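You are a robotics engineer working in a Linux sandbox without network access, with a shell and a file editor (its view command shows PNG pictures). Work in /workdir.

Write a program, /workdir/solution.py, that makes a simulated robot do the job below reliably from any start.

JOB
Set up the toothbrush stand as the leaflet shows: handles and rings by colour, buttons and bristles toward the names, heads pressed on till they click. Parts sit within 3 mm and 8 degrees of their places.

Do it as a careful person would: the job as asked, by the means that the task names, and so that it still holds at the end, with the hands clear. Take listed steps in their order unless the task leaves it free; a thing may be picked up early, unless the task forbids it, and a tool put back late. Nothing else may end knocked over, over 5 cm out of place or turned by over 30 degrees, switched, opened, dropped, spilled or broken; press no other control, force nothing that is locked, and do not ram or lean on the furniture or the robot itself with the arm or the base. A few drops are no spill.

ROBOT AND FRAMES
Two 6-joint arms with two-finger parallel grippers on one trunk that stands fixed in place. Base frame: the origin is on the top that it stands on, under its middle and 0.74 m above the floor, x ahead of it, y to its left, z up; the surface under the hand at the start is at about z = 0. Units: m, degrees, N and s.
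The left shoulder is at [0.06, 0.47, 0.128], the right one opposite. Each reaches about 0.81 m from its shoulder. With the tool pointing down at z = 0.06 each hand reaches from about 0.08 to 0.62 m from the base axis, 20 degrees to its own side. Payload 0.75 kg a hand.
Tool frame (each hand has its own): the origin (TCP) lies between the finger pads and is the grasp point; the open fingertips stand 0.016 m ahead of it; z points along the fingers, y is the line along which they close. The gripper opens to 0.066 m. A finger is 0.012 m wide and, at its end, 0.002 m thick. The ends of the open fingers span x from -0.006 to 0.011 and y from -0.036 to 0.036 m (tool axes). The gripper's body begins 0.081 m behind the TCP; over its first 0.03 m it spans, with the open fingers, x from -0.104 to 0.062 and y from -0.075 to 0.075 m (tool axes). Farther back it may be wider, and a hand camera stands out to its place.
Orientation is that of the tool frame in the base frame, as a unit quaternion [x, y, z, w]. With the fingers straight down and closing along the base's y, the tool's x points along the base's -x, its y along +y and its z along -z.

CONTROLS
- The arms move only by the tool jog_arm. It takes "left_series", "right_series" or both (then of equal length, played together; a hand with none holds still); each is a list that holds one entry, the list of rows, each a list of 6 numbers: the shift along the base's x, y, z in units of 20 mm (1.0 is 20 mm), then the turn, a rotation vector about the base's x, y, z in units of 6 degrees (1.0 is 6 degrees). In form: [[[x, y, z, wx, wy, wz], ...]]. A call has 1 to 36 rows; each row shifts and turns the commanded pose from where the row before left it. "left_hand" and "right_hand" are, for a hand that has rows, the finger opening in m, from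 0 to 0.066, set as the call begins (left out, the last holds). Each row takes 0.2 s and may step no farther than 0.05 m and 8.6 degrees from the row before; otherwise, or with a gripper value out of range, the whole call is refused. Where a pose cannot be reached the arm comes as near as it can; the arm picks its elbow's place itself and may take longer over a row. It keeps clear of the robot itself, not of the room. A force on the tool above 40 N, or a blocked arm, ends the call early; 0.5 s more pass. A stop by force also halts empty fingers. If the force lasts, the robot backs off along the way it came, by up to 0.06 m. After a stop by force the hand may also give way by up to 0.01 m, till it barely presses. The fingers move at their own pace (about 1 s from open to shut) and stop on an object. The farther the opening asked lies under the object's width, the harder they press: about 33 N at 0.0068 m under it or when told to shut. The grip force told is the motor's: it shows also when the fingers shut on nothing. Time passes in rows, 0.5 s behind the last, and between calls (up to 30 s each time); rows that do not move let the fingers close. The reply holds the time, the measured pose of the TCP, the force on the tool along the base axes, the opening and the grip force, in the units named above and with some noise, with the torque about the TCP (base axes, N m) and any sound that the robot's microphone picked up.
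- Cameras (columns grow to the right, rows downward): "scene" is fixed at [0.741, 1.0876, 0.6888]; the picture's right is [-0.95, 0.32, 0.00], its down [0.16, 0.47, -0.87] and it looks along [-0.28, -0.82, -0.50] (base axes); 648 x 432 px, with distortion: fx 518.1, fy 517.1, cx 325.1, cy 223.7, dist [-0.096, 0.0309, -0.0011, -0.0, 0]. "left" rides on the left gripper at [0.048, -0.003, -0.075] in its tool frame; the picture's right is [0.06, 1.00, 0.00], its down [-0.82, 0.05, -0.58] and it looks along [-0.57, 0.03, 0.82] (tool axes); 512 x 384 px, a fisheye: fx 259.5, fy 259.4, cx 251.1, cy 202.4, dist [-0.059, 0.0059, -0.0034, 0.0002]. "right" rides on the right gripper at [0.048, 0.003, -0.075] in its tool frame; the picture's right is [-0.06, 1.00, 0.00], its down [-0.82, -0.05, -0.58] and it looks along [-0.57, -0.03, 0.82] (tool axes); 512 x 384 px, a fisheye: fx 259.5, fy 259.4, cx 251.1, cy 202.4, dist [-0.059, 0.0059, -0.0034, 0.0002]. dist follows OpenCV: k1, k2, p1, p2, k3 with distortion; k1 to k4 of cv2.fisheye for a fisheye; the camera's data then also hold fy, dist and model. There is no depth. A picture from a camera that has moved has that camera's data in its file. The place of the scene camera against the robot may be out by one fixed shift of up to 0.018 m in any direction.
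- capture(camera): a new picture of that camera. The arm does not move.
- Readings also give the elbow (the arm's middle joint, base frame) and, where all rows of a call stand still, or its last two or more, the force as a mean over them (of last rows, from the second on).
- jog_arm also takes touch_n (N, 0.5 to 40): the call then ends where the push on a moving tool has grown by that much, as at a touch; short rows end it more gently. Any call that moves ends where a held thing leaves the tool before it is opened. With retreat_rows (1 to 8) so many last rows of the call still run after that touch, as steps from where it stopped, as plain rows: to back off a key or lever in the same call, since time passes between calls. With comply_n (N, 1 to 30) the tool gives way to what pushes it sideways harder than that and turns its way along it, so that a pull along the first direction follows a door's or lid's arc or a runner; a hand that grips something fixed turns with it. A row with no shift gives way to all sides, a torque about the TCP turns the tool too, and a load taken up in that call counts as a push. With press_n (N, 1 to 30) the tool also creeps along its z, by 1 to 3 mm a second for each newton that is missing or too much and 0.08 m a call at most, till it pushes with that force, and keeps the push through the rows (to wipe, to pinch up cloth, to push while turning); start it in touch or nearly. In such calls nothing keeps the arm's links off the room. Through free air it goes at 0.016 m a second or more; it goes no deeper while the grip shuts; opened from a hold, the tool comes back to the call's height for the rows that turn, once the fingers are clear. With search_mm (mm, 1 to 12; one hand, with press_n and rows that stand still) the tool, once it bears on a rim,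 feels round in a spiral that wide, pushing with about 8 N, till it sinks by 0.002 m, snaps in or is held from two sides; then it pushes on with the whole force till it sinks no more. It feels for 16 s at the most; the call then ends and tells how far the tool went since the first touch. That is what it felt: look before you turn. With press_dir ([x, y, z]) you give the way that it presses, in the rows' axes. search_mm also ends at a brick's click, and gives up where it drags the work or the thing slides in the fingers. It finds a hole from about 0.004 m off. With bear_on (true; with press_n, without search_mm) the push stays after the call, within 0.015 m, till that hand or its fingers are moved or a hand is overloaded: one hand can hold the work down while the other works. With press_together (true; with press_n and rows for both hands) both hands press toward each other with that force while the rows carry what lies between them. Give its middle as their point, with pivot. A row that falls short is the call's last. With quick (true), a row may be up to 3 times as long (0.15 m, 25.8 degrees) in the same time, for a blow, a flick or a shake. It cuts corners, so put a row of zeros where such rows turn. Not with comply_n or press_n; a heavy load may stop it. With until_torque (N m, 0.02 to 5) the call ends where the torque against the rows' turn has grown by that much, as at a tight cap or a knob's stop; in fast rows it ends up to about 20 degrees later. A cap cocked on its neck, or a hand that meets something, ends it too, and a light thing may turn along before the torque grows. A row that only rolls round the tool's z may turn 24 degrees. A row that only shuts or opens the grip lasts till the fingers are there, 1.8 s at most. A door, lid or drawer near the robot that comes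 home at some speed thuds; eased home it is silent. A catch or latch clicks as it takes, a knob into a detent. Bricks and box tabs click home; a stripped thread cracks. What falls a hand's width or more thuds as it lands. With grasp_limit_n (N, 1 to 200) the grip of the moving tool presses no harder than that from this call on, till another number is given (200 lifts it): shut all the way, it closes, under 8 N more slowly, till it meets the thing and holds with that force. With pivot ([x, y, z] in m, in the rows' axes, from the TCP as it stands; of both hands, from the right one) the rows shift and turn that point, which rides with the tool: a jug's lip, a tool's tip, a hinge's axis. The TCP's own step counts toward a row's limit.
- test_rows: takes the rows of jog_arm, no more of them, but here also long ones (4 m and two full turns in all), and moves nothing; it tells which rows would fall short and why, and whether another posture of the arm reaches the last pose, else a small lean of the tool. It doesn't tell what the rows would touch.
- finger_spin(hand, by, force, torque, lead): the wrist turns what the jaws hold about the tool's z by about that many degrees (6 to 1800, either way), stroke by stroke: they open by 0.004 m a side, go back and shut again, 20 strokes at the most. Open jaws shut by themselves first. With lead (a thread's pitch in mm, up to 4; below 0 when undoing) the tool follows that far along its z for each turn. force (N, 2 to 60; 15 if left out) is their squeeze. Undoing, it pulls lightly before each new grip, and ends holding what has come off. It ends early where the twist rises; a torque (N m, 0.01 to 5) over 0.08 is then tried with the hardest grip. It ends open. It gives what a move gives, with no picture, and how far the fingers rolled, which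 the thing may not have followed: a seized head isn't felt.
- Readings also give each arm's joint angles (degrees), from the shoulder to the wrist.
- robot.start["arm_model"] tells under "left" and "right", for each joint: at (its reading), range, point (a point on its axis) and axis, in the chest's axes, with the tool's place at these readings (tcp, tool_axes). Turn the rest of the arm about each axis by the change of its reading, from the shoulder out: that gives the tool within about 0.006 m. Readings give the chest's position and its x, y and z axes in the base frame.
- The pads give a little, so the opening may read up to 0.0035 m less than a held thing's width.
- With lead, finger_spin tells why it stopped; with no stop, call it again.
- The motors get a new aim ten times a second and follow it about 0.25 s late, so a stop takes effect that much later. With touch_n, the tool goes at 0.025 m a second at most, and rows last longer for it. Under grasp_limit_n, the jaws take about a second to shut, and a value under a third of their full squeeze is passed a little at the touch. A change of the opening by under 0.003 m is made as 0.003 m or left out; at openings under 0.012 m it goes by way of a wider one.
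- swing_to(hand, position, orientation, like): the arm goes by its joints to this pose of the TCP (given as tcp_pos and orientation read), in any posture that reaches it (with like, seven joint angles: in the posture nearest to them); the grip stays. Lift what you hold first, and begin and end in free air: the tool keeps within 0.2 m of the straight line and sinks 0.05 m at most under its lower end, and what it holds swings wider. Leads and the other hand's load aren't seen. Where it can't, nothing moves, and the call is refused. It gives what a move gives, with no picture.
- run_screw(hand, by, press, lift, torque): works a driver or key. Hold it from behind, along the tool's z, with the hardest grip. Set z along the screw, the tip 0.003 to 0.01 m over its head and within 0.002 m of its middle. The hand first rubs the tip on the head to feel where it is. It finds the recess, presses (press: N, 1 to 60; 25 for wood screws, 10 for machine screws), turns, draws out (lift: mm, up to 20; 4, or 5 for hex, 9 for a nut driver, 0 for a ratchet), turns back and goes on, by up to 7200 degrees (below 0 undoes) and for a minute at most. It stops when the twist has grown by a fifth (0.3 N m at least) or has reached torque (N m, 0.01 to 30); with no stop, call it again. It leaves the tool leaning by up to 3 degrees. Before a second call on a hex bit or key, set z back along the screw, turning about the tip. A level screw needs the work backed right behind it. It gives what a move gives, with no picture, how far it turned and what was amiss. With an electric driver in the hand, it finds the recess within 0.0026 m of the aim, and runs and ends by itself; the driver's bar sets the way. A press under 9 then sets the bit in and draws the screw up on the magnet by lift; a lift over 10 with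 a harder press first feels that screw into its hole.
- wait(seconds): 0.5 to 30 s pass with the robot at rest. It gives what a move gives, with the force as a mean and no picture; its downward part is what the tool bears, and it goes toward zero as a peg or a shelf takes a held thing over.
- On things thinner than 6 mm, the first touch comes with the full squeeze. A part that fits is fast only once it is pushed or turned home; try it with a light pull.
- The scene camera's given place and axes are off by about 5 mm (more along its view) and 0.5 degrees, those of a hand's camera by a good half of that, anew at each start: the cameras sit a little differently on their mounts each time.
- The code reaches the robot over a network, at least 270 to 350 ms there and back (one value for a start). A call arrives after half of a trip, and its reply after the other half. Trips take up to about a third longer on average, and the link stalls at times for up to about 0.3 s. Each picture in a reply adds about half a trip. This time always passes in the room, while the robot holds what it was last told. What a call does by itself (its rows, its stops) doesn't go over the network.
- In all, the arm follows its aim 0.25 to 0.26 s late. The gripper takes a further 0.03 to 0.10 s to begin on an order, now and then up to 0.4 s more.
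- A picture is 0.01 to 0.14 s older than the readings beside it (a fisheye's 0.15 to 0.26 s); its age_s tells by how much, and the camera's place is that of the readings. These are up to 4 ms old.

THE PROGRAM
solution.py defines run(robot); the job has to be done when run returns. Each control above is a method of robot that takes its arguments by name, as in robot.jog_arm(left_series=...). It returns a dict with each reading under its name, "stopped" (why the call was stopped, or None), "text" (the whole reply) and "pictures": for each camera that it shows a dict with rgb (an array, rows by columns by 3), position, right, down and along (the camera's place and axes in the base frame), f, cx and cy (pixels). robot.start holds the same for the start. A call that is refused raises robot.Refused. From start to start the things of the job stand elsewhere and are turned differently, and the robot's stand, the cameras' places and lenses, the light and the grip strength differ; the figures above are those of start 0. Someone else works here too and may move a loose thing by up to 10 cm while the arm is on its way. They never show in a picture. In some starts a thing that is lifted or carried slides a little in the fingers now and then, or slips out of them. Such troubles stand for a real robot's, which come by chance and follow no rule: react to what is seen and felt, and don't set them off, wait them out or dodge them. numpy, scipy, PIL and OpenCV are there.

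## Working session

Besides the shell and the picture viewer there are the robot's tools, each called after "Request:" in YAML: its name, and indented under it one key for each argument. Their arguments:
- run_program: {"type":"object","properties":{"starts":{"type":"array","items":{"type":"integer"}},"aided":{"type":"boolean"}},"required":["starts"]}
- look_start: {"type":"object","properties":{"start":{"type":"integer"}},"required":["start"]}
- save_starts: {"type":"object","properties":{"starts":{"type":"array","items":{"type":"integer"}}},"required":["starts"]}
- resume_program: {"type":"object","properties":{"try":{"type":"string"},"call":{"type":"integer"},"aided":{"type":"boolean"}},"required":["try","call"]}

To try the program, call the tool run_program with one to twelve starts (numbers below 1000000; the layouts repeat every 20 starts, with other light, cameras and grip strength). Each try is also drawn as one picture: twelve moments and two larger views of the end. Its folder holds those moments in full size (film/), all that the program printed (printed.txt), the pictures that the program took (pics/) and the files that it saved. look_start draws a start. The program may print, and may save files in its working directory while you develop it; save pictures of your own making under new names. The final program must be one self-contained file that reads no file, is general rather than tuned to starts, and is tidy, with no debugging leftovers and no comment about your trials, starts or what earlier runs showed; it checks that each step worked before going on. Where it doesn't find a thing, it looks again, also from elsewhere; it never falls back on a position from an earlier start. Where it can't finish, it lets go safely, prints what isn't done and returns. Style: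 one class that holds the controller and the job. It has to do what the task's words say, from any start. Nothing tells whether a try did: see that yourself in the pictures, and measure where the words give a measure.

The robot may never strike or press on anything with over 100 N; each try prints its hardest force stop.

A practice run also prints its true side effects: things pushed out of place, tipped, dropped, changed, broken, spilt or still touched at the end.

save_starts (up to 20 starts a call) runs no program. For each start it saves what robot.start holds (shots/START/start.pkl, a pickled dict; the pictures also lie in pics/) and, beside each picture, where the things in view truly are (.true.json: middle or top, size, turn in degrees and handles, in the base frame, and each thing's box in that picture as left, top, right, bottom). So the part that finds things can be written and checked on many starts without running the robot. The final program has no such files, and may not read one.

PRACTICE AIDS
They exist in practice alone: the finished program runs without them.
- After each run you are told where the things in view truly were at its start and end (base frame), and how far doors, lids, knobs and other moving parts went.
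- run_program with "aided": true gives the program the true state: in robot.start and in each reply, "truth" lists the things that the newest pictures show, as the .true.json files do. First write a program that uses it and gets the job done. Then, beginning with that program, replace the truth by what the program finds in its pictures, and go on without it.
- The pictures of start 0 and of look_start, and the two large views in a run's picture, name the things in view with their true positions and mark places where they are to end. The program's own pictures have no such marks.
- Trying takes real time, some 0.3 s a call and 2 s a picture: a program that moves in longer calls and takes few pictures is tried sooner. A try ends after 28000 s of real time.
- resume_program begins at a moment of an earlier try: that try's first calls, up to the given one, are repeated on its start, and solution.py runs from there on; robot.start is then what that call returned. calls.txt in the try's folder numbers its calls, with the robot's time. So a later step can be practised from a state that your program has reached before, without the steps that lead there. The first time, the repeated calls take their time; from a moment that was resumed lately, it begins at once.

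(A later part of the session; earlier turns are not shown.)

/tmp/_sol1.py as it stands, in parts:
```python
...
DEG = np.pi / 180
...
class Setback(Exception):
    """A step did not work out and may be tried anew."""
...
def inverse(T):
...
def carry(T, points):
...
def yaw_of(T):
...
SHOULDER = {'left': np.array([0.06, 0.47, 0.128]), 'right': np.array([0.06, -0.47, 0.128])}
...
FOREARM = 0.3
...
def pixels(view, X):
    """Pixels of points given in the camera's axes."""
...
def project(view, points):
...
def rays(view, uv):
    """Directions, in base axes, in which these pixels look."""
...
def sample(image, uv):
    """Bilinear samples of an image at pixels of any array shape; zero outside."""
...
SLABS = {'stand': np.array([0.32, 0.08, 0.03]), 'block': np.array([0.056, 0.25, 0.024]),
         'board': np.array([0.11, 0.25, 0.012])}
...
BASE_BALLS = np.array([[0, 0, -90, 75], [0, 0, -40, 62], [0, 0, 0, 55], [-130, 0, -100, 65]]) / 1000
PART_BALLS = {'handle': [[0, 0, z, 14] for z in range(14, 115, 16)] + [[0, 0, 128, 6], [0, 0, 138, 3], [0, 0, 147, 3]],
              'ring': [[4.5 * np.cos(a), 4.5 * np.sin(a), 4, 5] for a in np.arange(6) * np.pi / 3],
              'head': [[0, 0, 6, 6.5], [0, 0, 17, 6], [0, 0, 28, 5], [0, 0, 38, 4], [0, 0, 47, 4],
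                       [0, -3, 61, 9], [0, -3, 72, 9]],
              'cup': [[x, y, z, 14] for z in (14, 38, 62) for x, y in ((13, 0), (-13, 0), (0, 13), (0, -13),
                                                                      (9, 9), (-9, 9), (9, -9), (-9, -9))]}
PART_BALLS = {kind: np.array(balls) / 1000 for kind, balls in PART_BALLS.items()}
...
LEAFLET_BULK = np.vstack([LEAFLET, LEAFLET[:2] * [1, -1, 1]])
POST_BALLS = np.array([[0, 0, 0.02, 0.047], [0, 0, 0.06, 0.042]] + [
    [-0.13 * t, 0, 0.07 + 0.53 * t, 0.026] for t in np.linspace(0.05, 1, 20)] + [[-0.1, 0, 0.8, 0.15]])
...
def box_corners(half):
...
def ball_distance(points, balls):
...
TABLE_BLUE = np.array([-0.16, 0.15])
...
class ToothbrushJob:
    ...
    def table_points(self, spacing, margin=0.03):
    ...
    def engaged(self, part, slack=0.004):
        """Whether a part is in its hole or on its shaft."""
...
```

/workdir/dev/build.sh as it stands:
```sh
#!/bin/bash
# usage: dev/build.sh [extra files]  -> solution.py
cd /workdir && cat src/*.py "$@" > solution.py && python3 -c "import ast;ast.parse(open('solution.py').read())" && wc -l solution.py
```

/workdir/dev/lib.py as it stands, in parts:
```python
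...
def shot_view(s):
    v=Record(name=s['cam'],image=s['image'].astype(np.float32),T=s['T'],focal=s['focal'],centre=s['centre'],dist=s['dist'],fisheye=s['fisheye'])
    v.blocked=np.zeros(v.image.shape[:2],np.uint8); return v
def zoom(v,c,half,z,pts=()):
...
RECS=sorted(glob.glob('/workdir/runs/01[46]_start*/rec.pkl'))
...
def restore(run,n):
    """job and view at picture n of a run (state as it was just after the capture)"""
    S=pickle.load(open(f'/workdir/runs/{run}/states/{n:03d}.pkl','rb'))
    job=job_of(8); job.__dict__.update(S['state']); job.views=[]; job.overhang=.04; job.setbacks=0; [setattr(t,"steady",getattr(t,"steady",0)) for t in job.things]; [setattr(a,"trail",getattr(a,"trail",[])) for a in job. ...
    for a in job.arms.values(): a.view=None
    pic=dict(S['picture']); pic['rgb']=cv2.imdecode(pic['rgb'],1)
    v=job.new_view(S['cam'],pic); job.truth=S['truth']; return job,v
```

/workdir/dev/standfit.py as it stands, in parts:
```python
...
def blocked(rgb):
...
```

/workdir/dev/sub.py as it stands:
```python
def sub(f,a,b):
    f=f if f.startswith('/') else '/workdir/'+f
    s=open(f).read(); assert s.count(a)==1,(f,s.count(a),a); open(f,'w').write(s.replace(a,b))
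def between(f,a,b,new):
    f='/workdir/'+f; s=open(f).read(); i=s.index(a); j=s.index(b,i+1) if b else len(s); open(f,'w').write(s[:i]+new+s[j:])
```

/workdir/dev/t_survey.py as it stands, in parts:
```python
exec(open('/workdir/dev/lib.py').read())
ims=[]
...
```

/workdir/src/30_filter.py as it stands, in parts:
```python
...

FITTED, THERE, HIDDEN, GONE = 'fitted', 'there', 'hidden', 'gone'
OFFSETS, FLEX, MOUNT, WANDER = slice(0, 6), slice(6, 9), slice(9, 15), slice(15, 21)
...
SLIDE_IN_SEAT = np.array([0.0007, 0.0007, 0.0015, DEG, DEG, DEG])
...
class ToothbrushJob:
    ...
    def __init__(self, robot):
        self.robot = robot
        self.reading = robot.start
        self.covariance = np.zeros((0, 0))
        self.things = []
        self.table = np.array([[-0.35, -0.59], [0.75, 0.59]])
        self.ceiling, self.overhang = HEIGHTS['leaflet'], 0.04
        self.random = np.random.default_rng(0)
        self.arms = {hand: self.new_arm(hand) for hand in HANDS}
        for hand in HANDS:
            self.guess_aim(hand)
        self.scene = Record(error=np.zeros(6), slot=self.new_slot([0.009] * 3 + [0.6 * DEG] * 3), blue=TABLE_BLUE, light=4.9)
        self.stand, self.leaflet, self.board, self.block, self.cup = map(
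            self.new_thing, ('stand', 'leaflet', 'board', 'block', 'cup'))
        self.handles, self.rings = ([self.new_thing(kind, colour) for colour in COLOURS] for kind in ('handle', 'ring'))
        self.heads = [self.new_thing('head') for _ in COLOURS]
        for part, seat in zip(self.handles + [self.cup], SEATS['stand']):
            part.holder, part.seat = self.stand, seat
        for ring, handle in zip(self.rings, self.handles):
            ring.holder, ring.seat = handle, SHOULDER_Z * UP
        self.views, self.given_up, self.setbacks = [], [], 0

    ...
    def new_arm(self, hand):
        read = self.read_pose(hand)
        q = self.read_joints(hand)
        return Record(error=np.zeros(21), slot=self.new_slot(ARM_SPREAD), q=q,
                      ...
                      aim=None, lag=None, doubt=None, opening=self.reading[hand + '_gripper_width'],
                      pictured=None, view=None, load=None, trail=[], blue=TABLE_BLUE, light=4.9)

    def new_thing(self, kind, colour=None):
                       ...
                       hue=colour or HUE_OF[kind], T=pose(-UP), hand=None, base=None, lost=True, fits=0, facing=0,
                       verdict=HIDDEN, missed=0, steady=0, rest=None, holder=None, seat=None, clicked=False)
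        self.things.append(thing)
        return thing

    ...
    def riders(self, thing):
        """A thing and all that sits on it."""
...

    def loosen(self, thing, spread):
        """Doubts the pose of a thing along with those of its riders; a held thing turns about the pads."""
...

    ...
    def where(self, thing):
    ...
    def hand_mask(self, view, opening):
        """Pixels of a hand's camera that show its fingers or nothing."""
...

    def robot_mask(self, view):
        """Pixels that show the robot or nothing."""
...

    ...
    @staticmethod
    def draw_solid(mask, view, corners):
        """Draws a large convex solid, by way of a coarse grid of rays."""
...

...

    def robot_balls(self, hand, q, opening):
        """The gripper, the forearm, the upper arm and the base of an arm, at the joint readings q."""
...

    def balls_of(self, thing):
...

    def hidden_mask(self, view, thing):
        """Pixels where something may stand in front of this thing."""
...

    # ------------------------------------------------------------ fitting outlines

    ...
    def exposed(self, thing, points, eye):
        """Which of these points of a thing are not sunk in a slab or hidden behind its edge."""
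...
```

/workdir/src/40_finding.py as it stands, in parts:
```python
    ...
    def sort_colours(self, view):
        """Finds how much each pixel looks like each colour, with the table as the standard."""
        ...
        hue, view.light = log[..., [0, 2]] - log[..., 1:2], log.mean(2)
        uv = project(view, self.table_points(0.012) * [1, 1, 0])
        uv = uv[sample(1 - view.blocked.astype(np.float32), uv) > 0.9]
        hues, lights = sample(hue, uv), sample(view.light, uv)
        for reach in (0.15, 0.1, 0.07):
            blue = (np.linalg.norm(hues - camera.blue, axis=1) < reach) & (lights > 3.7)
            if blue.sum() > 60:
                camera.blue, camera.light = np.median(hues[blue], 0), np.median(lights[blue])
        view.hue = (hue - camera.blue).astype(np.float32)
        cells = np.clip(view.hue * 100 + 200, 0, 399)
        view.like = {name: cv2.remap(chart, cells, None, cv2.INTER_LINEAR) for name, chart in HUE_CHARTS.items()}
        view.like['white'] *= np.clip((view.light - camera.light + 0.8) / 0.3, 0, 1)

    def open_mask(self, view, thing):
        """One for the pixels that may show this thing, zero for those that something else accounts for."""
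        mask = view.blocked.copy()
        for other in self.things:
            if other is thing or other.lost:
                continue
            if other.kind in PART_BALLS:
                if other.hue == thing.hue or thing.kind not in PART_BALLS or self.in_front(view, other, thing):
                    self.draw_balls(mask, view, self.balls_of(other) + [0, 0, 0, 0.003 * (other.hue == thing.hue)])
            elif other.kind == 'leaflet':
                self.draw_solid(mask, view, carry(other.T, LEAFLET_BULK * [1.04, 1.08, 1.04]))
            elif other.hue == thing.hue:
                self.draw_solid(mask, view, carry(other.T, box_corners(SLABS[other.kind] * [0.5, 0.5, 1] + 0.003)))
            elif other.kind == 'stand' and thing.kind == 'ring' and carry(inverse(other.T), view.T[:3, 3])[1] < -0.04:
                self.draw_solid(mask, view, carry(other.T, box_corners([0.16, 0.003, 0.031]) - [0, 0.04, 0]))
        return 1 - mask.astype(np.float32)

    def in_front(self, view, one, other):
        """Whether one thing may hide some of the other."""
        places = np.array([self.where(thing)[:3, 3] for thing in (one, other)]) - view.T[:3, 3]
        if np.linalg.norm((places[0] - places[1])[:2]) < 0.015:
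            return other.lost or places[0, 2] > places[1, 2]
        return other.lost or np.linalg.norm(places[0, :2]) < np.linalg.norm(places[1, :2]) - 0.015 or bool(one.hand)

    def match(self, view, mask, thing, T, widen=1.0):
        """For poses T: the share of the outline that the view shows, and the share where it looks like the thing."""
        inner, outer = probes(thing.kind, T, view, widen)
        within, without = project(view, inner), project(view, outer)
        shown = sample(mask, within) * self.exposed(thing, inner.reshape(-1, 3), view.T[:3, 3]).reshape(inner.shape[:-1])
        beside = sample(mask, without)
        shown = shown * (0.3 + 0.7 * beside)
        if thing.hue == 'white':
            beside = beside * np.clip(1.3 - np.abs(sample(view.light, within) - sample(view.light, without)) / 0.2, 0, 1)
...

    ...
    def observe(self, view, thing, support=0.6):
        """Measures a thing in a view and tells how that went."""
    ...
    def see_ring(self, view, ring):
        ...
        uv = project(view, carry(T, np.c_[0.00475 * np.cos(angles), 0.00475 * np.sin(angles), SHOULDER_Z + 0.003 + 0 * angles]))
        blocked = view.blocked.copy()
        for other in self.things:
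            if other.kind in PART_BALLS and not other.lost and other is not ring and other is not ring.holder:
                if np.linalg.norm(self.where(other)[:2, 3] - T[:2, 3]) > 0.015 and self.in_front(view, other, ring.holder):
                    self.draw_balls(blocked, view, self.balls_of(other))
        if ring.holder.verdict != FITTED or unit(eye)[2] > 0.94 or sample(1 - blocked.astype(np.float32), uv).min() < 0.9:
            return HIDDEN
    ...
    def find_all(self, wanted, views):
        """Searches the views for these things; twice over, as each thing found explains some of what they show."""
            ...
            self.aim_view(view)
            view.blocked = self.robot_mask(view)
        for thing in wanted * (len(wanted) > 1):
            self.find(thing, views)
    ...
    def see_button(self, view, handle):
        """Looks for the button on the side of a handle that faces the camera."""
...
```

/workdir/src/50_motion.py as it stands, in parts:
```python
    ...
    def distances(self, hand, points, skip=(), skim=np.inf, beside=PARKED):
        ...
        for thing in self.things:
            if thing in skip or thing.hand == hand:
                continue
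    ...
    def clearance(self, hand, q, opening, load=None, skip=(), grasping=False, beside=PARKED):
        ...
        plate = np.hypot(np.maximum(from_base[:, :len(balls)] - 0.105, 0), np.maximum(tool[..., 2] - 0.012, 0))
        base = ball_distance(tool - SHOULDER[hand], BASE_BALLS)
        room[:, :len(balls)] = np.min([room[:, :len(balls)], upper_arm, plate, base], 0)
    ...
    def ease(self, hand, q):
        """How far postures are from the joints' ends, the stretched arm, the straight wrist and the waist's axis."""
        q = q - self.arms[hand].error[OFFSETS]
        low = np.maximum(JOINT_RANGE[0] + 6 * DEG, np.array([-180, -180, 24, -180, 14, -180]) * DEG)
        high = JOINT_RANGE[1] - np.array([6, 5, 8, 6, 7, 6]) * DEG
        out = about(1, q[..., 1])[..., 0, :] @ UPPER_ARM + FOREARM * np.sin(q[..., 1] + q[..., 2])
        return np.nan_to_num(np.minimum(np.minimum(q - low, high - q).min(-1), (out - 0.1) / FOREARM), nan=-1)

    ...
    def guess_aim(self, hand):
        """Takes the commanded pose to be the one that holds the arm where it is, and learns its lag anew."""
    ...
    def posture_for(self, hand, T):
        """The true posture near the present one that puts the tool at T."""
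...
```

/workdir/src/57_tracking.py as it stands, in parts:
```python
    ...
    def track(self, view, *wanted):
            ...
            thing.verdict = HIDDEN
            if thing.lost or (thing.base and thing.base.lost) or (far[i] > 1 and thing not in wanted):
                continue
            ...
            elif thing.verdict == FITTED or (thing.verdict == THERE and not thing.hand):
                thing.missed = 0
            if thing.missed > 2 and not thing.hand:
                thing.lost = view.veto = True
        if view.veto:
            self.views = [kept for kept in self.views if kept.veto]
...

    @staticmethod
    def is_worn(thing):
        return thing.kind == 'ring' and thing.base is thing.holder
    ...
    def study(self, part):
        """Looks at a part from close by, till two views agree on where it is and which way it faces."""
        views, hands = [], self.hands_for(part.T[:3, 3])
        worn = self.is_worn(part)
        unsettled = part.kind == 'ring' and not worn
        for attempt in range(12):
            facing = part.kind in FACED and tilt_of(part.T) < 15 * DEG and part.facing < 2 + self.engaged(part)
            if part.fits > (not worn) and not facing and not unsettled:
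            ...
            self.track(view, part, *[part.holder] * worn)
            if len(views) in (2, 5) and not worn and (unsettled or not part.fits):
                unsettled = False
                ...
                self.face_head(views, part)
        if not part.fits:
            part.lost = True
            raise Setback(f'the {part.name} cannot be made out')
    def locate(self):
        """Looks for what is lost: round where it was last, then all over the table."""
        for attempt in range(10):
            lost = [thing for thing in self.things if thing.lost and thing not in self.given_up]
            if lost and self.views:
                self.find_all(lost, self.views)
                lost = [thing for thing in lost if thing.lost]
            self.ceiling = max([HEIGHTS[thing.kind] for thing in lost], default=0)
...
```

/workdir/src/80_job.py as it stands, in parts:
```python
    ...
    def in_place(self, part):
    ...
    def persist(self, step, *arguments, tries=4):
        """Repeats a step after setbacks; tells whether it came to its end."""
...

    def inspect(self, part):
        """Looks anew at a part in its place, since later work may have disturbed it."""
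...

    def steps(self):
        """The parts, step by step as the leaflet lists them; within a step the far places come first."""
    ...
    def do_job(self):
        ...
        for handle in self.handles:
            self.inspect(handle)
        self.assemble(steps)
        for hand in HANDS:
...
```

```bash
cd /workdir && cat > /tmp/e4.py <<'E'
exec(open('/workdir/dev/sub.py').read())
f='src/40_finding.py'
between(f,"        uv = project(view, self.table_points(0.012)","        cells = np.clip",'''        uv = project(view, self.table_points(0.012) * [1, 1, 0])
        uv = uv[sample(self.open_mask(view, Record(kind='table', hue='white', lost=True)), uv) > 0.9]
        hues, lights = sample(hue, uv), sample(view.light, uv)
        blue = usual = np.median(camera.blues, 0) if len(camera.blues) > 2 else TABLE_BLUE
        for reach in (0.07, 0.06) if len(camera.blues) > 2 else (0.13, 0.1, 0.07):
            shown = (np.linalg.norm(hues - blue, axis=1) < reach) & (lights > 3.7)
            if shown.sum() > 60:
                blue, camera.light = np.median(hues[shown], 0), np.median(lights[shown])
        if blue is not usual:
            camera.blues.append(blue)
        view.hue = (hue - (blue + np.median(camera.blues or [blue], 0)) / 2).astype(np.float32)
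''')
between(f,"    def open_mask(","    def in_front(",'''    def open_mask(self, view, thing):
        """One for the pixels that may show this thing; a half where it has a confusing ground, zero where it cannot show."""
        reach = self.depth_of(view, thing)
        mask, ground = (view.depth < reach).astype(np.uint8), view.blocked.copy()
        for other in self.things:
            if other is thing or other.lost:
                continue
            if other.kind in PART_BALLS:
                balls = self.balls_of(other) + [0, 0, 0, 0.003 * (other.hue == thing.hue)]
                if thing.kind not in PART_BALLS or self.in_front(view, other, thing):
                    self.draw_balls(mask, view, balls)
                elif other.hue == thing.hue:
                    self.draw_balls(ground, view, balls)
            elif other.kind == 'leaflet' or other.hue == thing.hue:
                corners = LEAFLET_BULK * [1.04, 1.08, 1.04] if other.kind == 'leaflet' else box_corners(
                    SLABS[other.kind] * [0.5, 0.5, 1] + 0.003)
                depth = self.solid_depth(view, carry(other.T, corners))
                mask |= depth < reach
                ground |= depth < FAR
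            elif other.kind == 'stand' and thing.kind == 'ring' and carry(inverse(other.T), view.T[:3, 3])[1] < -0.04:
                mask |= self.solid_depth(view, carry(other.T, box_corners([0.16, 0.003, 0.031]) - [0, 0.04, 0])) < reach
        return (1 - mask) * (1 - 0.5 * ground.astype(np.float32))

    def depth_of(self, view, thing):
        """How far from the camera something may be and still hide some of a thing."""
        if thing.lost or thing.kind not in PART_BALLS:
            return FAR
        return np.linalg.norm(self.balls_of(thing)[:, :3] - view.T[:3, 3], axis=1).max()

''')
sub(f,'''        shown = sample(mask, within) * self.exposed(thing, inner.reshape(-1, 3), view.T[:3, 3]).reshape(inner.shape[:-1])
        beside = sample(mask, without)
        shown = shown * (0.3 + 0.7 * beside)
''','''        exposed = self.exposed(thing, inner.reshape(-1, 3), view.T[:3, 3]).reshape(inner.shape[:-1])
        beside = np.maximum(2 * sample(mask, without) - 1, 0)
        shown = np.minimum(2 * sample(mask, within), 1) * exposed * (0.3 + 0.7 * beside)
''')
sub(f,"            view.blocked = self.robot_mask(view)\n        for thing in wanted *","            self.mask_robot(view)\n        for thing in wanted *")
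between(f,"        blocked = view.blocked.copy()\n        for other in self.things:\n            if other.kind in PART_BALLS and not other.lost and other is not ring","        if ring.holder.verdict != FITTED",
"        blocked = self.hidden_mask(view, ring, skip=self.riders(ring.holder))\n")
f='src/30_filter.py'
sub(f,"FITTED, THERE, HIDDEN, GONE =","FAR = 9.0\nFITTED, THERE, HIDDEN, GONE =")
sub(f,"[0.6 * DEG] * 3), blue=TABLE_BLUE, light=4.9)","[0.6 * DEG] * 3), blues=[], light=4.9)")
sub(f,"trail=[], blue=TABLE_BLUE, light=4.9)","trail=[], barred=[], blues=[], light=4.9)")
sub(f,"missed=0, steady=0, rest=None,","missed=0, steady=0, excused=False, rest=None,")
sub(f,"        view.blocked = self.robot_mask(view)\n        self.sort_colours(view)","        self.mask_robot(view)\n        self.sort_colours(view)")
sub(f,"        view.blocked = self.robot_mask(view)\n        return found","        self.mask_robot(view)\n        return found")
between(f,"    def robot_mask(","    @staticmethod\n    def draw_hull",'''    def mask_robot(self, view):
        """Finds the pixels that show the robot or nothing, and how far off it is there."""
        depth = np.full(view.image.shape[:2], FAR, np.float32)
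        balls = np.vstack([POST_BALLS] + [part for hand, (q, opening) in view.stances.items()
                                          for part in self.robot_balls(hand, q, opening)[2 * (hand == view.name):]])
        near = np.linalg.norm(balls[:, :3] - view.T[:3, 3], axis=1) - balls[:, 3]
        self.draw_balls(depth, view, balls[np.argsort(-near)], -np.sort(-near))
        if view.name in self.arms:
            depth[self.hand_mask(view, view.stances[view.name][1]) > 0] = 0
        depth[:2] = depth[-2:] = depth[:, :2] = depth[:, -2:] = 0
        view.depth = cv2.erode(depth, np.ones((5, 5), np.uint8))
        view.blocked = (view.depth < FAR).astype(np.uint8)

''')
between(f,"    def draw_solid(","    def robot_balls(",'''    def solid_depth(view, corners):
        """How far off a large convex solid is at each pixel, by way of a coarse grid of rays."""
        planes = ConvexHull(carry(inverse(view.T), corners)).equations
        slope = view.grid @ planes[:, :3].T
        meets = -planes[:, 3] / np.where(slope == 0, 1e-9, slope)
        enters = np.where(slope < 0, meets, 0).max(-1).clip(0)
        depth = np.where(enters < np.where(slope > 0, meets, FAR).min(-1), enters, FAR)
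        return cv2.resize(depth, view.image.shape[1::-1], interpolation=cv2.INTER_NEAREST)

    @staticmethod
    def draw_balls(mask, view, balls, values=1.0):
        local = carry(inverse(view.T), balls[:, :3])
        distance = np.linalg.norm(local, axis=1)
        ahead = local[:, 2] > (0.15 if view.fisheye else 0.6) * distance
        rows = np.c_[pixels(view, local), np.minimum(balls[:, 3] / distance * view.focal[0], 400), values + 0 * distance]
        for u, v, radius, value in rows[ahead]:
            cv2.circle(mask, (int(u * 8), int(v * 8)), int(radius * 8.6), value, -1, shift=3)

''')
between(f,"    def hidden_mask(","    # ------------------------------------------------------------ fitting",'''    def hidden_mask(self, view, thing, skip=()):
        """Pixels where something may stand in front of this thing."""
        reach = self.depth_of(view, thing)
        mask = (view.depth < reach).astype(np.uint8)
        for other in self.things:
            if other is thing or other.lost or other in skip:
                continue
            if other.kind in PART_BALLS and (thing.kind in SLABS or self.in_front(view, other, thing)):
                self.draw_balls(mask, view, self.balls_of(other))
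            elif other.kind == 'leaflet' and (reach < FAR or self.in_front(view, other, thing)):
                mask |= self.solid_depth(view, carry(other.T, LEAFLET_BULK)) < reach
        return mask

''')
sub(f,"    def loosen(self",'''    def bases(self, thing):
        """All that a thing sits on, from the top down."""
        return [thing.base] + self.bases(thing.base) if thing.base else []

    def loosen(self''')
f='src/50_motion.py'
sub(f,"if thing in skip or thing.hand == hand:","if thing in skip or any(one.hand == hand for one in [thing] + self.bases(thing)):")
sub(f,"base = ball_distance(tool - SHOULDER[hand], BASE_BALLS)","base = ball_distance(tool - SHOULDER[hand], BASE_BALLS) - 0.025")
sub(f,'''        """How far postures are from the joints' ends, the stretched arm, the straight wrist and the waist's axis."""
        q = q - self.arms[hand].error[OFFSETS]
''','''        """How far postures are from the joints' ends, from singular ones and from those that the robot has declined."""
        barred = np.min([np.abs(q - one).max(-1) - 8 * DEG for one in self.arms[hand].barred + [np.inf]], 0)
        q = q - self.arms[hand].error[OFFSETS]
''')
sub(f,"np.minimum(np.minimum(q - low, high - q).min(-1), (out - 0.1) / FOREARM), nan=-1)","np.min([np.minimum(q - low, high - q).min(-1), (out - 0.1) / FOREARM, barred], 0), nan=-1)")
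sub(f,'''                self.guess_aim(hand)
                raise Setback(f'the {hand} arm fell short')''','''                arm.barred = arm.barred[-5:] + [self.posture_for(hand, arm.aim)] * (len(rows) > rest)
                self.guess_aim(hand)
                raise Setback(f'the {hand} arm fell short')''')
f='src/57_tracking.py'
sub(f,"if thing.lost or (thing.base and thing.base.lost) or (far[i] > 1 and thing not in wanted):","if thing.lost or any(base.lost or base.hand for base in self.bases(thing)) or (far[i] > 1 and thing not in wanted):")
sub(f,'''                thing.missed = 0
            if thing.missed > 2 and not thing.hand:
                thing.lost = view.veto = True
''','''                thing.missed, thing.excused = 0, False
            if thing.missed > 2 and not thing.hand:
                # What it sits on may have been moved, unless the view shows that in its place.
                bases = self.bases(thing)
                thing.excused = bool(bases) and not thing.excused and all(base.verdict != FITTED for base in bases)
                (bases[-1] if thing.excused else thing).lost = view.veto = True
''')
sub(f,'''        worn = self.is_worn(part)
        unsettled = part.kind == 'ring' and not worn''','''        worn, seated = self.is_worn(part), part.base is part.holder
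        unsettled = part.kind == 'ring' and not worn''')
sub(f,"and part.facing < 2 + self.engaged(part)","and part.facing < 2 + seated")
sub(f,"if len(views) in (2, 5) and not worn and (unsettled","if len(views) in (2, 5) and not seated and (unsettled")
sub(f,'''        if not part.fits:
            part.lost = True''','''        part.fits += seated and not part.missed
        if not part.fits:
            part.lost = True''')
sub(f,"            lost = [thing for thing in self.things if thing.lost and thing not in self.given_up]\n            if lost and self.views:\n                self.find_all(lost, self.views)\n",
"""            lost = [thing for thing in self.things if thing.lost and thing not in self.given_up]
            if lost and self.views:
                self.find_all([thing for thing in lost if not any(base in lost for base in self.bases(thing))], self.views)
""")
f='src/80_job.py'
between(f,"    def inspect(","    def steps(",'''    def inspect(self, handle):
        """Looks anew at the button of a handle in its place, since later work may have turned it."""
        self.locate()
        if self.in_place(handle):
            handle.facing = 2
            self.loosen(handle, SLIDE_IN_SEAT * [0.3, 0.3, 0.1, 0.3, 0.3, 2])
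            self.study(handle)

''')
sub(f,"            self.inspect(handle)\n","            self.persist(self.inspect, handle)\n")
sub('dev/lib.py','[setattr(a,"trail",getattr(a,"trail",[])) for a in job.arms.values()]','[setattr(a,k,getattr(a,k,[])) for a in (*job.arms.values(),job.scene) for k in ("trail","barred","blues")]; [setattr(t,"excused",getattr(t,"excused",False)) for t in job.things]')
sub('dev/lib.py',"v.blocked=np.zeros(v.image.shape[:2],np.uint8); return v","v.blocked=np.zeros(v.image.shape[:2],np.uint8); v.depth=v.blocked+9.; return v")
E
python3 /tmp/e4.py; grep -n "robot_mask\|draw_solid\|\.blue\b" src/*.py dev/t_*.py; cat > /tmp/t12.py <<'E'
exec(open('/workdir/dev/lib.py').read())
for n in (82,83,86,87,88,90,91,92):
    job,v=restore('019_start22',n); t=job.handles[3]; t0=time.time(); t.facing=0
    r=job.observe(v,t); b=job.see_button(v,t); hd=job.heads[0]; r2=job.observe(v,hd)
    print(n,r,np.round(t.report,2),b,round(yaw_of(t.T)/DEG),r2,np.round(hd.report,2),round(time.time()-t0,2))
E
OMP_NUM_THREADS=1 python3 /tmp/t12.py; cat dev/t_survey.py
```

```text
82 fitted [ 0.36  1.    0.75 66.    1.49] True 82 hidden [0. 0.] 0.09
83 fitted [ 0.36  1.    0.75 67.    1.77] True 83 hidden [0. 0.] 0.09
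86 fitted [ 0.27  1.    0.73 69.    5.14] True 83 fitted [  0.54   1.     0.75 107.     6.95] 0.13
87 hidden [0. 0.] True 82 fitted [ 0.2   0.92  0.8  83.    3.11] 0.09
88 hidden [0. 0.] True 83 hidden [0. 0.] 0.06
90 fitted [ 0.25  1.    0.87 69.    4.27] True 83 fitted [ 0.6   0.71  0.61 83.    2.28] 0.13
91 hidden [0. 0.] True 83 fitted [ 0.3   0.97  0.78 95.    8.19] 0.09
92 hidden [0. 0.] True 83 fitted [ 0.23  0.98  0.85 72.    2.06] 0.09
exec(open('/workdir/dev/lib.py').read())
ims=[]
for f in RECS:
    i=int(f.split('start')[1].split('/')[0]); job,rec=rec_job(f); V=[]; t0=time.time()
    for x in rec:
        v=replay(job,x); V.append(v)
        if v.name!='scene': job.fit_fingers(v)
        else: job.find_table([v])
    V=V[2:]; t1=time.time(); ok=job.find_stand(V); t2=time.time(); job.find_table(V)
    S=job.search; sc={}
    def search(t,views):
        T,s=S(t,views); sc[id(t)]=s; return T,s
    job.search=search; job.find_all(V)
    print(i,'%.1f %.1f %.1f'%(t1-t0,t2-t1,time.time()-t2),len(ok),' | '.join('%s %.2f %s'%(t.kind[:3],sc.get(id(t),0),'LOST' if t.lost else err(t,t.T,i)[:10]) for t in job.things if t.kind in('leaflet','ring','block') or t.lost),min(sc[id(t)] for t in job.heads).round(2))
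    out=[]
    for k,c in [('ring',c) for c in COLOURS]+[('head',None)]:
        t=job.new_thing(k,c); T,s=S(t,V); job.things.pop()
        if s>.3: out.append('%s %.2f %s t%.0f'%(t.name,s,T[:3,3].round(2),tilt_of(T)/DEG))
    print('   false',out); pickle.dump((job.things,[(v.name,v.T,v.image.astype(np.uint8),v.focal,v.centre,v.dist,v.fisheye) for v in V]),open(f'/tmp/surv{i}.pkl','wb'))
    ims+=[label(draw_things(job,v,.75),i) for v in V]
save('/tmp/m.png',tile(ims[:12],4)); pickle.dump(ims,open('/tmp/ims.pkl','wb'))
```

```bash
cd /workdir && python3 - <<'E'
exec(open('/workdir/dev/sub.py').read())
sub('src/40_finding.py','''        beside = np.maximum(2 * sample(mask, without) - 1, 0)
        shown = np.minimum(2 * sample(mask, within), 1) * exposed * (0.3 + 0.7 * beside)
''','''        beside = sample(mask, without)
        shown = np.minimum(2 * sample(mask, within), 1) * exposed * (0.3 + 0.7 * beside)
        beside = np.maximum(2 * beside - 1, 0)
''')
sub('dev/t_survey.py',"job.find_all(V)","job.find_all([t for t in job.things if t.lost],V)")
sub('dev/t_survey.py',"for f in RECS:","for f in RECS[int(sys.argv[1])::2]:")
E
export OMP_NUM_THREADS=1; python3 /tmp/t12.py | cut -c1-60; python3 dev/t_survey.py 0 > /tmp/o1 2>&1 & python3 dev/t_survey.py 1 > /tmp/o2 2>&1; wait; cat /tmp/o1 /tmp/o2 | cut -c1-250
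```

```text
82 fitted [ 0.41  1.    0.75 66.    1.49] True 82 hidden [0.
83 fitted [ 0.44  1.    0.75 67.    1.77] True 83 hidden [0.
86 fitted [ 0.43  1.    0.73 69.    5.14] True 83 fitted [  
87 fitted [ 0.24  1.    0.82 53.    3.33] True 82 fitted [ 0
88 fitted [ 0.32  1.    0.91 77.    5.36] True 83 hidden [0.
90 fitted [ 0.38  1.    0.87 69.    4.27] True 83 fitted [ 0
91 fitted [ 0.34  1.    0.89 75.    3.63] True 83 fitted [ 0
92 fitted [ 0.28  1.    0.81 58.    2.65] True 82 fitted [ 0
20 1.0 0.9 15.7 7 lea 0.71 3mm y1 | blo 0.87 7mm y1 | rin 0.70 8mm t0 | rin 0.68 8mm t0 | rin 0.87 8mm t0 | rin 0.84 10mm t0 0.68
   false ['blue ring 0.33 [ 0.49 -0.3   0.02] t0', 'pink ring 0.58 [0.36 0.19 0.01] t0', 'yellow ring 0.33 [ 0.43 -0.31  0.02] t0', 'head 0.56 [0.56 0.59 0.01] t90']
22 1.0 0.9 15.6 7 lea 0.84 6mm y-2 | blo 0.76 2mm y-1 | rin 0.87 9mm t91 | rin 0.81 7mm t0 | rin 0.94 5mm t0 | rin 0.92 10mm t0 0.67
   false ['teal ring 0.34 [0.26 0.29 0.01] t90', 'blue ring 0.33 [ 0.15 -0.26  0.02] t0', 'yellow ring 0.49 [0.07 0.26 0.02] t90', 'head 0.56 [-0.03 -0.27  0.02] t0']
24 0.9 0.9 16.0 7 lea 0.76 8mm y1 | blo 0.88 6mm y0 | rin 0.87 4mm t0 | rin 0.73 2mm t0 | rin 0.93 6mm t0 | rin 0.62 2mm t91 0.76
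   false ['pink ring 0.63 [0.21 0.23 0.01] t0', 'yellow ring 0.59 [0.05 0.18 0.  ] t0', 'head 0.37 [ 0.12 -0.1   0.01] t0']
31 1.0 0.9 15.9 7 lea 0.87 11mm y-1 | blo 0.85 6mm y-0 | rin 0.62 9mm t0 | rin 0.78 8mm t0 | rin 0.94 10mm t0 | rin 0.77 9mm t0 0.79
   false ['blue ring 0.34 [0.04 0.29 0.02] t0', 'head 0.46 [0.18 0.11 0.01] t0']
35 0.9 0.8 15.3 6 lea 0.85 3mm y2 | blo 0.83 5mm y0 | rin 0.77 4mm t89 | rin 0.88 6mm t89 | rin 0.90 7mm t0 | rin 0.90 6mm t0 0.81
   false ['teal ring 0.67 [ 0.16 -0.28  0.02] t90', 'blue ring 0.46 [0.02 0.38 0.01] t90', 'pink ring 0.62 [ 0.01 -0.35  0.01] t90', 'yellow ring 0.47 [0.12 0.26 0.02] t0', 'head 0.36 [-0.07 -0.11  0.01] t90']
21 1.0 1.0 15.6 7 lea 0.85 11mm y-1 | blo 0.83 3mm y0 | rin 0.87 2mm t0 | rin 0.77 2mm t0 | rin 0.95 2mm t0 | rin 0.80 2mm t0 0.85
   false ['pink ring 0.52 [0.2  0.31 0.03] t90', 'yellow ring 0.63 [ 0.15 -0.15  0.01] t0', 'head 0.72 [ 0.02 -0.14  0.01] t90']
36 1.0 1.0 16.2 7 lea 0.86 6mm y0 | blo 0.92 4mm y-0 | rin 0.78 2mm t0 | rin 0.82 4mm t0 | rin 0.76 4mm t0 | rin 0.90 2mm t0 0.73
   false ['yellow ring 0.34 [ 0.18 -0.28  0.01] t0', 'head 0.54 [ 0.07 -0.38  0.  ] t0']
25 0.9 0.9 16.6 7 lea 0.86 2mm y-1 | blo 0.75 3mm y-1 | rin 0.65 1mm t0 | rin 0.86 0mm t84 | rin 0.89 4mm t0 | rin 0.92 1mm t0 0.76
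   false ['blue ring 0.63 [0.31 0.15 0.01] t65', 'pink ring 0.30 [0.31 0.15 0.01] t90', 'yellow ring 0.64 [0.39 0.16 0.01] t0', 'head 0.53 [ 0.44 -0.3   0.02] t0']
32 0.9 0.9 16.0 7 lea 0.87 11mm y-0 | blo 0.85 5mm y1 | rin 0.85 8mm t0 | rin 0.86 9mm t0 | rin 0.90 9mm t0 | rin 0.90 10mm t0 0.73
   false ['blue ring 0.44 [0.16 0.34 0.02] t0', 'pink ring 0.61 [ 0.22 -0.18  0.01] t0', 'yellow ring 0.35 [0.2  0.33 0.02] t0', 'head 0.48 [ 0.15 -0.59  0.  ] t0']
```

```bash
cd /workdir && dev/build.sh dev/aid.py dev/trace.py && python3 -c "import ast;ast.parse(open('solution.py').read())"
```

```text
2394 solution.py
```

Request:
run_program:
  starts: [60,68]
  aided: true

```text
start 60: the program ran to its end; ended at 2389 s after 887 calls; force stops 0; side effects: none; picture: runs/020_start60/film.png
truly, at the start (base frame, m): toothbrush stand middle [0.45, -0.105, 0.015], turned 69.0 degrees; teal brush handle middle [0.364, -0.315, 0.08], turned 76.0 degrees; teal marker ring middle [0.569, 0.119, 0.004], turned -133.0 degrees; blue brush handle middle [0.484, -0.314, 0.08], turned 99.0 degrees; blue marker ring middle [0.354, 0.192, 0.016], turned -147.0 degrees; pink brush handle middle [0.304, -0.316, 0.08], turned 84.0 degrees; pink marker ring middle [0.64, 0.149, 0.004], turned -26.0 degrees; yellow brush handle middle [0.424, -0.315, 0.08], turned 106.0 degrees; yellow marker ring middle [0.463, 0.192, 0.016], turned 122.0 degrees; green rinse cup middle [0.453, 0.344, 0.038], turned -28.0 degrees; fresh brush head middle [0.553, 0.261, 0.052], turned 95.0 degrees; fresh brush head middle [0.494, 0.255, 0.052], turned 95.0 degrees; fresh brush head middle [0.434, 0.25, 0.052], turned 95.0 degrees; fresh brush head middle [0.374, 0.245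, 0.052], turned 95.0 degrees; leaflet middle [0.177, 0.051, 0.133], turned 96.0 degrees; peg board middle [0.464, 0.225, 0.014], turned 95.0 degrees
truly, at the end (base frame, m): toothbrush stand middle [0.45, -0.105, 0.015], turned 69.0 degrees; teal brush handle middle [0.405, -0.222, 0.084], turned 68.0 degrees; teal marker ring middle [0.405, -0.222, 0.132], turned -103.0 degrees; blue brush handle middle [0.425, -0.17, 0.084], turned 68.0 degrees; blue marker ring middle [0.425, -0.17, 0.132], turned 167.0 degrees; pink brush handle middle [0.444, -0.119, 0.084], turned 71.0 degrees; pink marker ring middle [0.444, -0.119, 0.132], turned 154.0 degrees; yellow brush handle middle [0.465, -0.068, 0.084], turned 66.0 degrees; yellow marker ring middle [0.465, -0.068, 0.132], turned 9.0 degrees; green rinse cup middle [0.491, -0.001, 0.048], turned 41.0 degrees; fresh brush head middle [0.407, -0.223, 0.178], turned 69.0 degrees; fresh brush head middle [0.428, -0.171, 0.178], turned 69.0 degrees; fresh brush head middle [0.467, -0.069, 0.178], turned 71.0 degrees; fresh brush head middle [0.446, -0.119, 0.178], turned 68.0 degrees
887 256 1660s ["something is in the right hand's way", 'the pink ring has moved in the fingers']

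start 68: the program ran to its end; ended at 1912 s after 661 calls; force stops 0; side effects: none; picture: runs/020_start68/film.png
truly, at the start (base frame, m): toothbrush stand middle [0.188, -0.037, 0.015], turned -101.0 degrees; teal brush handle middle [0.296, 0.233, 0.08], turned -114.0 degrees; teal marker ring middle [0.066, -0.123, 0.004], turned 64.0 degrees; blue brush handle middle [0.178, 0.254, 0.08], turned -91.0 degrees; blue marker ring middle [0.275, -0.23, 0.004], turned 18.0 degrees; pink brush handle middle [0.355, 0.223, 0.08], turned -106.0 degrees; pink marker ring middle [0.022, -0.203, 0.004], turned 101.0 degrees; yellow brush handle middle [0.237, 0.244, 0.08], turned -84.0 degrees; yellow marker ring middle [0.05, -0.164, 0.004], turned 159.0 degrees; green rinse cup middle [0.312, -0.433, 0.038], turned -56.0 degrees; fresh brush head middle [0.058, -0.333, 0.052], turned -90.0 degrees; fresh brush head middle [0.118, -0.333, 0.052], turned -90.0 degrees; fresh brush head middle [0.178, -0.333, 0.052], turned -90.0 degrees; fresh brush head middle [0.238, -0.333, 0.052], turned -90.0 degrees; handle block middle [0.267, 0.239, 0.012], turned -100.0 degrees; peg board middle [0.15, -0.305, 0.014], turned -90.0 degrees
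truly, at the end (base frame, m): toothbrush stand middle [0.188, -0.037, 0.015], turned -101.0 degrees; teal brush handle middle [0.213, 0.085, 0.084], turned -102.0 degrees; teal marker ring middle [0.213, 0.085, 0.132], turned -19.0 degrees; blue brush handle middle [0.201, 0.032, 0.084], turned -100.0 degrees; blue marker ring middle [0.201, 0.033, 0.132], turned -80.0 degrees; pink brush handle middle [0.191, -0.023, 0.084], turned -100.0 degrees; pink marker ring middle [0.191, -0.023, 0.132], turned 166.0 degrees; yellow brush handle middle [0.181, -0.076, 0.084], turned -101.0 degrees; yellow marker ring middle [0.18, -0.076, 0.132], turned 169.0 degrees; green rinse cup middle [0.312, -0.433, 0.038], turned -56.0 degrees; fresh brush head middle [0.292, -0.504, 0.006], turned 83.0 degrees; fresh brush head middle [0.211, 0.085, 0.178], turned -101.0 degrees; fresh brush head middle [0.189, -0.023, 0.178], turned -102.0 degrees; fresh brush head middle [0.178, -0.075, 0.178], turned -101.0 degrees; leaflet middle [0.444, -0.152, 0.133], turned -85.0 degrees; peg board middle [0.151, -0.304, 0.014], turned -90.0 degrees
aborted
661 196 1342s ['the right arm fell short', 'the right arm fell short', 'the right arm fell short', 'the right arm fell short', 'the right arm fell short', 'no free way for the left arm']
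```

```bash
cd /workdir && grep -n "SETBACK\|TEXT\|plan \|bring " runs/020_start68/trace.txt | cut -c1-190 | sed -n 25,100p
```

```text
234:300 [574s] bring pring
241:   plan pring right final pitch 0 w 0.018 worth 1.47
248:   plan pring* right final pitch 3 w None worth 1.10
265:338 [646s] bring yring
271:   plan yring right final pitch 0 w 0.018 worth 1.47
278:   plan yring* right final pitch 1 w None worth 1.10
296:373 [709s] bring head0
301:   plan head0 right relay [0.09  0.115] pitch 10 w 0.011 worth 1.10
308:   plan head0* right relay [0.105 0.07 ] pitch 10 w None worth 0.60
318:   plan head0 left final pitch 10 w 0.011 worth 1.50
325:   plan head0* left final pitch 11 w None worth 1.10
344:   TEXT 446 ['heard: snap']
353:452 [884s] bring head1
356:   plan head1 right final pitch 60 w 0.011 worth 1.16
360:   TEXT 460 ["right hand out of reach, approached as far as the arm can: row 9 (row 9: the arm would meet the robot's body; short by 0.004 m and 0.0 degrees)"]
361:SETBACK 460 the right arm fell short
363:461 [900s] bring head1
366:   plan head1 right final pitch -60 w 0.011 worth 0.87
370:   TEXT 467 ["right hand out of reach, approached as far as the arm can: row 8 (row 8: the arm would meet the robot's body; short by 0.004 m and 0.0 degrees)"]
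371:SETBACK 467 the right arm fell short
373:468 [910s] bring head1
376:   plan head1 right final pitch 40 w 0.011 worth 0.81
381:   TEXT 476 ["right hand out of reach, approached as far as the arm can: row 4 (row 4: the arm would meet the robot's body; short by 0.003 m and 1.0 degrees)"]
382:SETBACK 476 the right arm fell short
384:477 [923s] bring head1
387:   plan head1 right final pitch -40 w 0.011 worth 0.44
391:   TEXT 483 ["right hand out of reach, approached as far as the arm can: row 9 (row 9: the arm would meet the robot's body; short by 0.003 m and 0.0 degrees)"]
392:SETBACK 483 the right arm fell short
394:484 [932s] bring head1
397:   plan head1 right final pitch 70 w 0.011 worth 0.67
401:   TEXT 490 ["right hand out of reach, approached as far as the arm can: row 9 (row 9: the arm would meet the robot's body; short by 0.004 m and 0.0 degrees)"]
402:SETBACK 490 the right arm fell short
404:491 [942s] bring head1
407:   plan head1 right relay [ 0.48  -0.515] pitch 30 w 0.0086 worth 0.29
414:   plan head1* right relay [ 0.06 -0.14] pitch 34 w None worth 0.60
428:SETBACK 533 no free way for the left arm
430:533 [1045s] bring head1
434:   plan head1 right relay [0.09  0.145] pitch 30 w 0.0086 worth 0.30
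441:   plan head1* right relay [ 0.33 -0.53] pitch 31 w None worth 0.60
449:SETBACK 563 something is not where it was
451:563 [1115s] bring head1
456:SETBACK 567 something is not where it was
458:567 [1123s] bring head1
464:SETBACK 571 the head is not where it seemed to be
466:571 [1132s] bring head1
472:SETBACK 576 no way to handle the head
474:576 [1144s] bring head2
477:   plan head2 right final pitch 10 w 0.011 worth 1.50
484:   plan head2* right final pitch 9 w None worth 1.10
503:   TEXT 613 ['heard: snap']
512:619 [1248s] bring head3
516:   plan head3 right final pitch 10 w 0.011 worth 1.50
523:   plan head3* right final pitch 11 w None worth 1.10
542:   TEXT 654 ['heard: snap']
552:661 [1342s] bring head1
555:SETBACK 661 no way to handle the head
557:661 [1342s] bring head1
560:SETBACK 661 no way to handle the head
562:661 [1342s] bring head1
565:SETBACK 661 no way to handle the head
```

```bash
cd /workdir && ls && ls src dev runs && wc -l src/*.py
```

```text
dev
pics
runs
shots
solution.py
src
start0
dev:
aid.py
build.sh
cal1.py
cal2.py
calls.py
exp1.py
exp2.py
exp3.py
exp4.py
fing.py
g13.py
geo.py
helpers.py
kin0.py
layouts.pkl
lib.py
lib0.py
maps.py
mont.py
only_cup.py
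plot.py
seg.sh
shots.py
srv.py
standfit.py
sub.py
t_button.py
t_head.py
t_plan.py
t_survey.py
tr.sh
trace.py

runs:
002_start8
003_start13
004_start10
004_start11
004_start17
005_start11
006_start11
007_start11
008_start11
009_start11
010_start31
010_start8
011_start8
012_start8
013_start8
014_start20
014_start21
014_start22
014_start36
016_start24
016_start25
016_start31
016_start32
016_start35
017_start28
017_start30
018_start20
018_start22
018_start28
018_start30
019_start22
019_start28
020_start60
020_start68

src:
10_base.py
20_shapes.py
25_colours.py
27_grips.py
30_filter.py
40_finding.py
50_motion.py
55_looking.py
57_tracking.py
60_planning.py
70_handling.py
80_job.py
   226 src/10_base.py
   241 src/20_shapes.py
    90 src/25_colours.py
    51 src/27_grips.py
   413 src/30_filter.py
   345 src/40_finding.py
   246 src/50_motion.py
    78 src/55_looking.py
   170 src/57_tracking.py
   104 src/60_planning.py
   184 src/70_handling.py
   107 src/80_job.py
  2255 total
```

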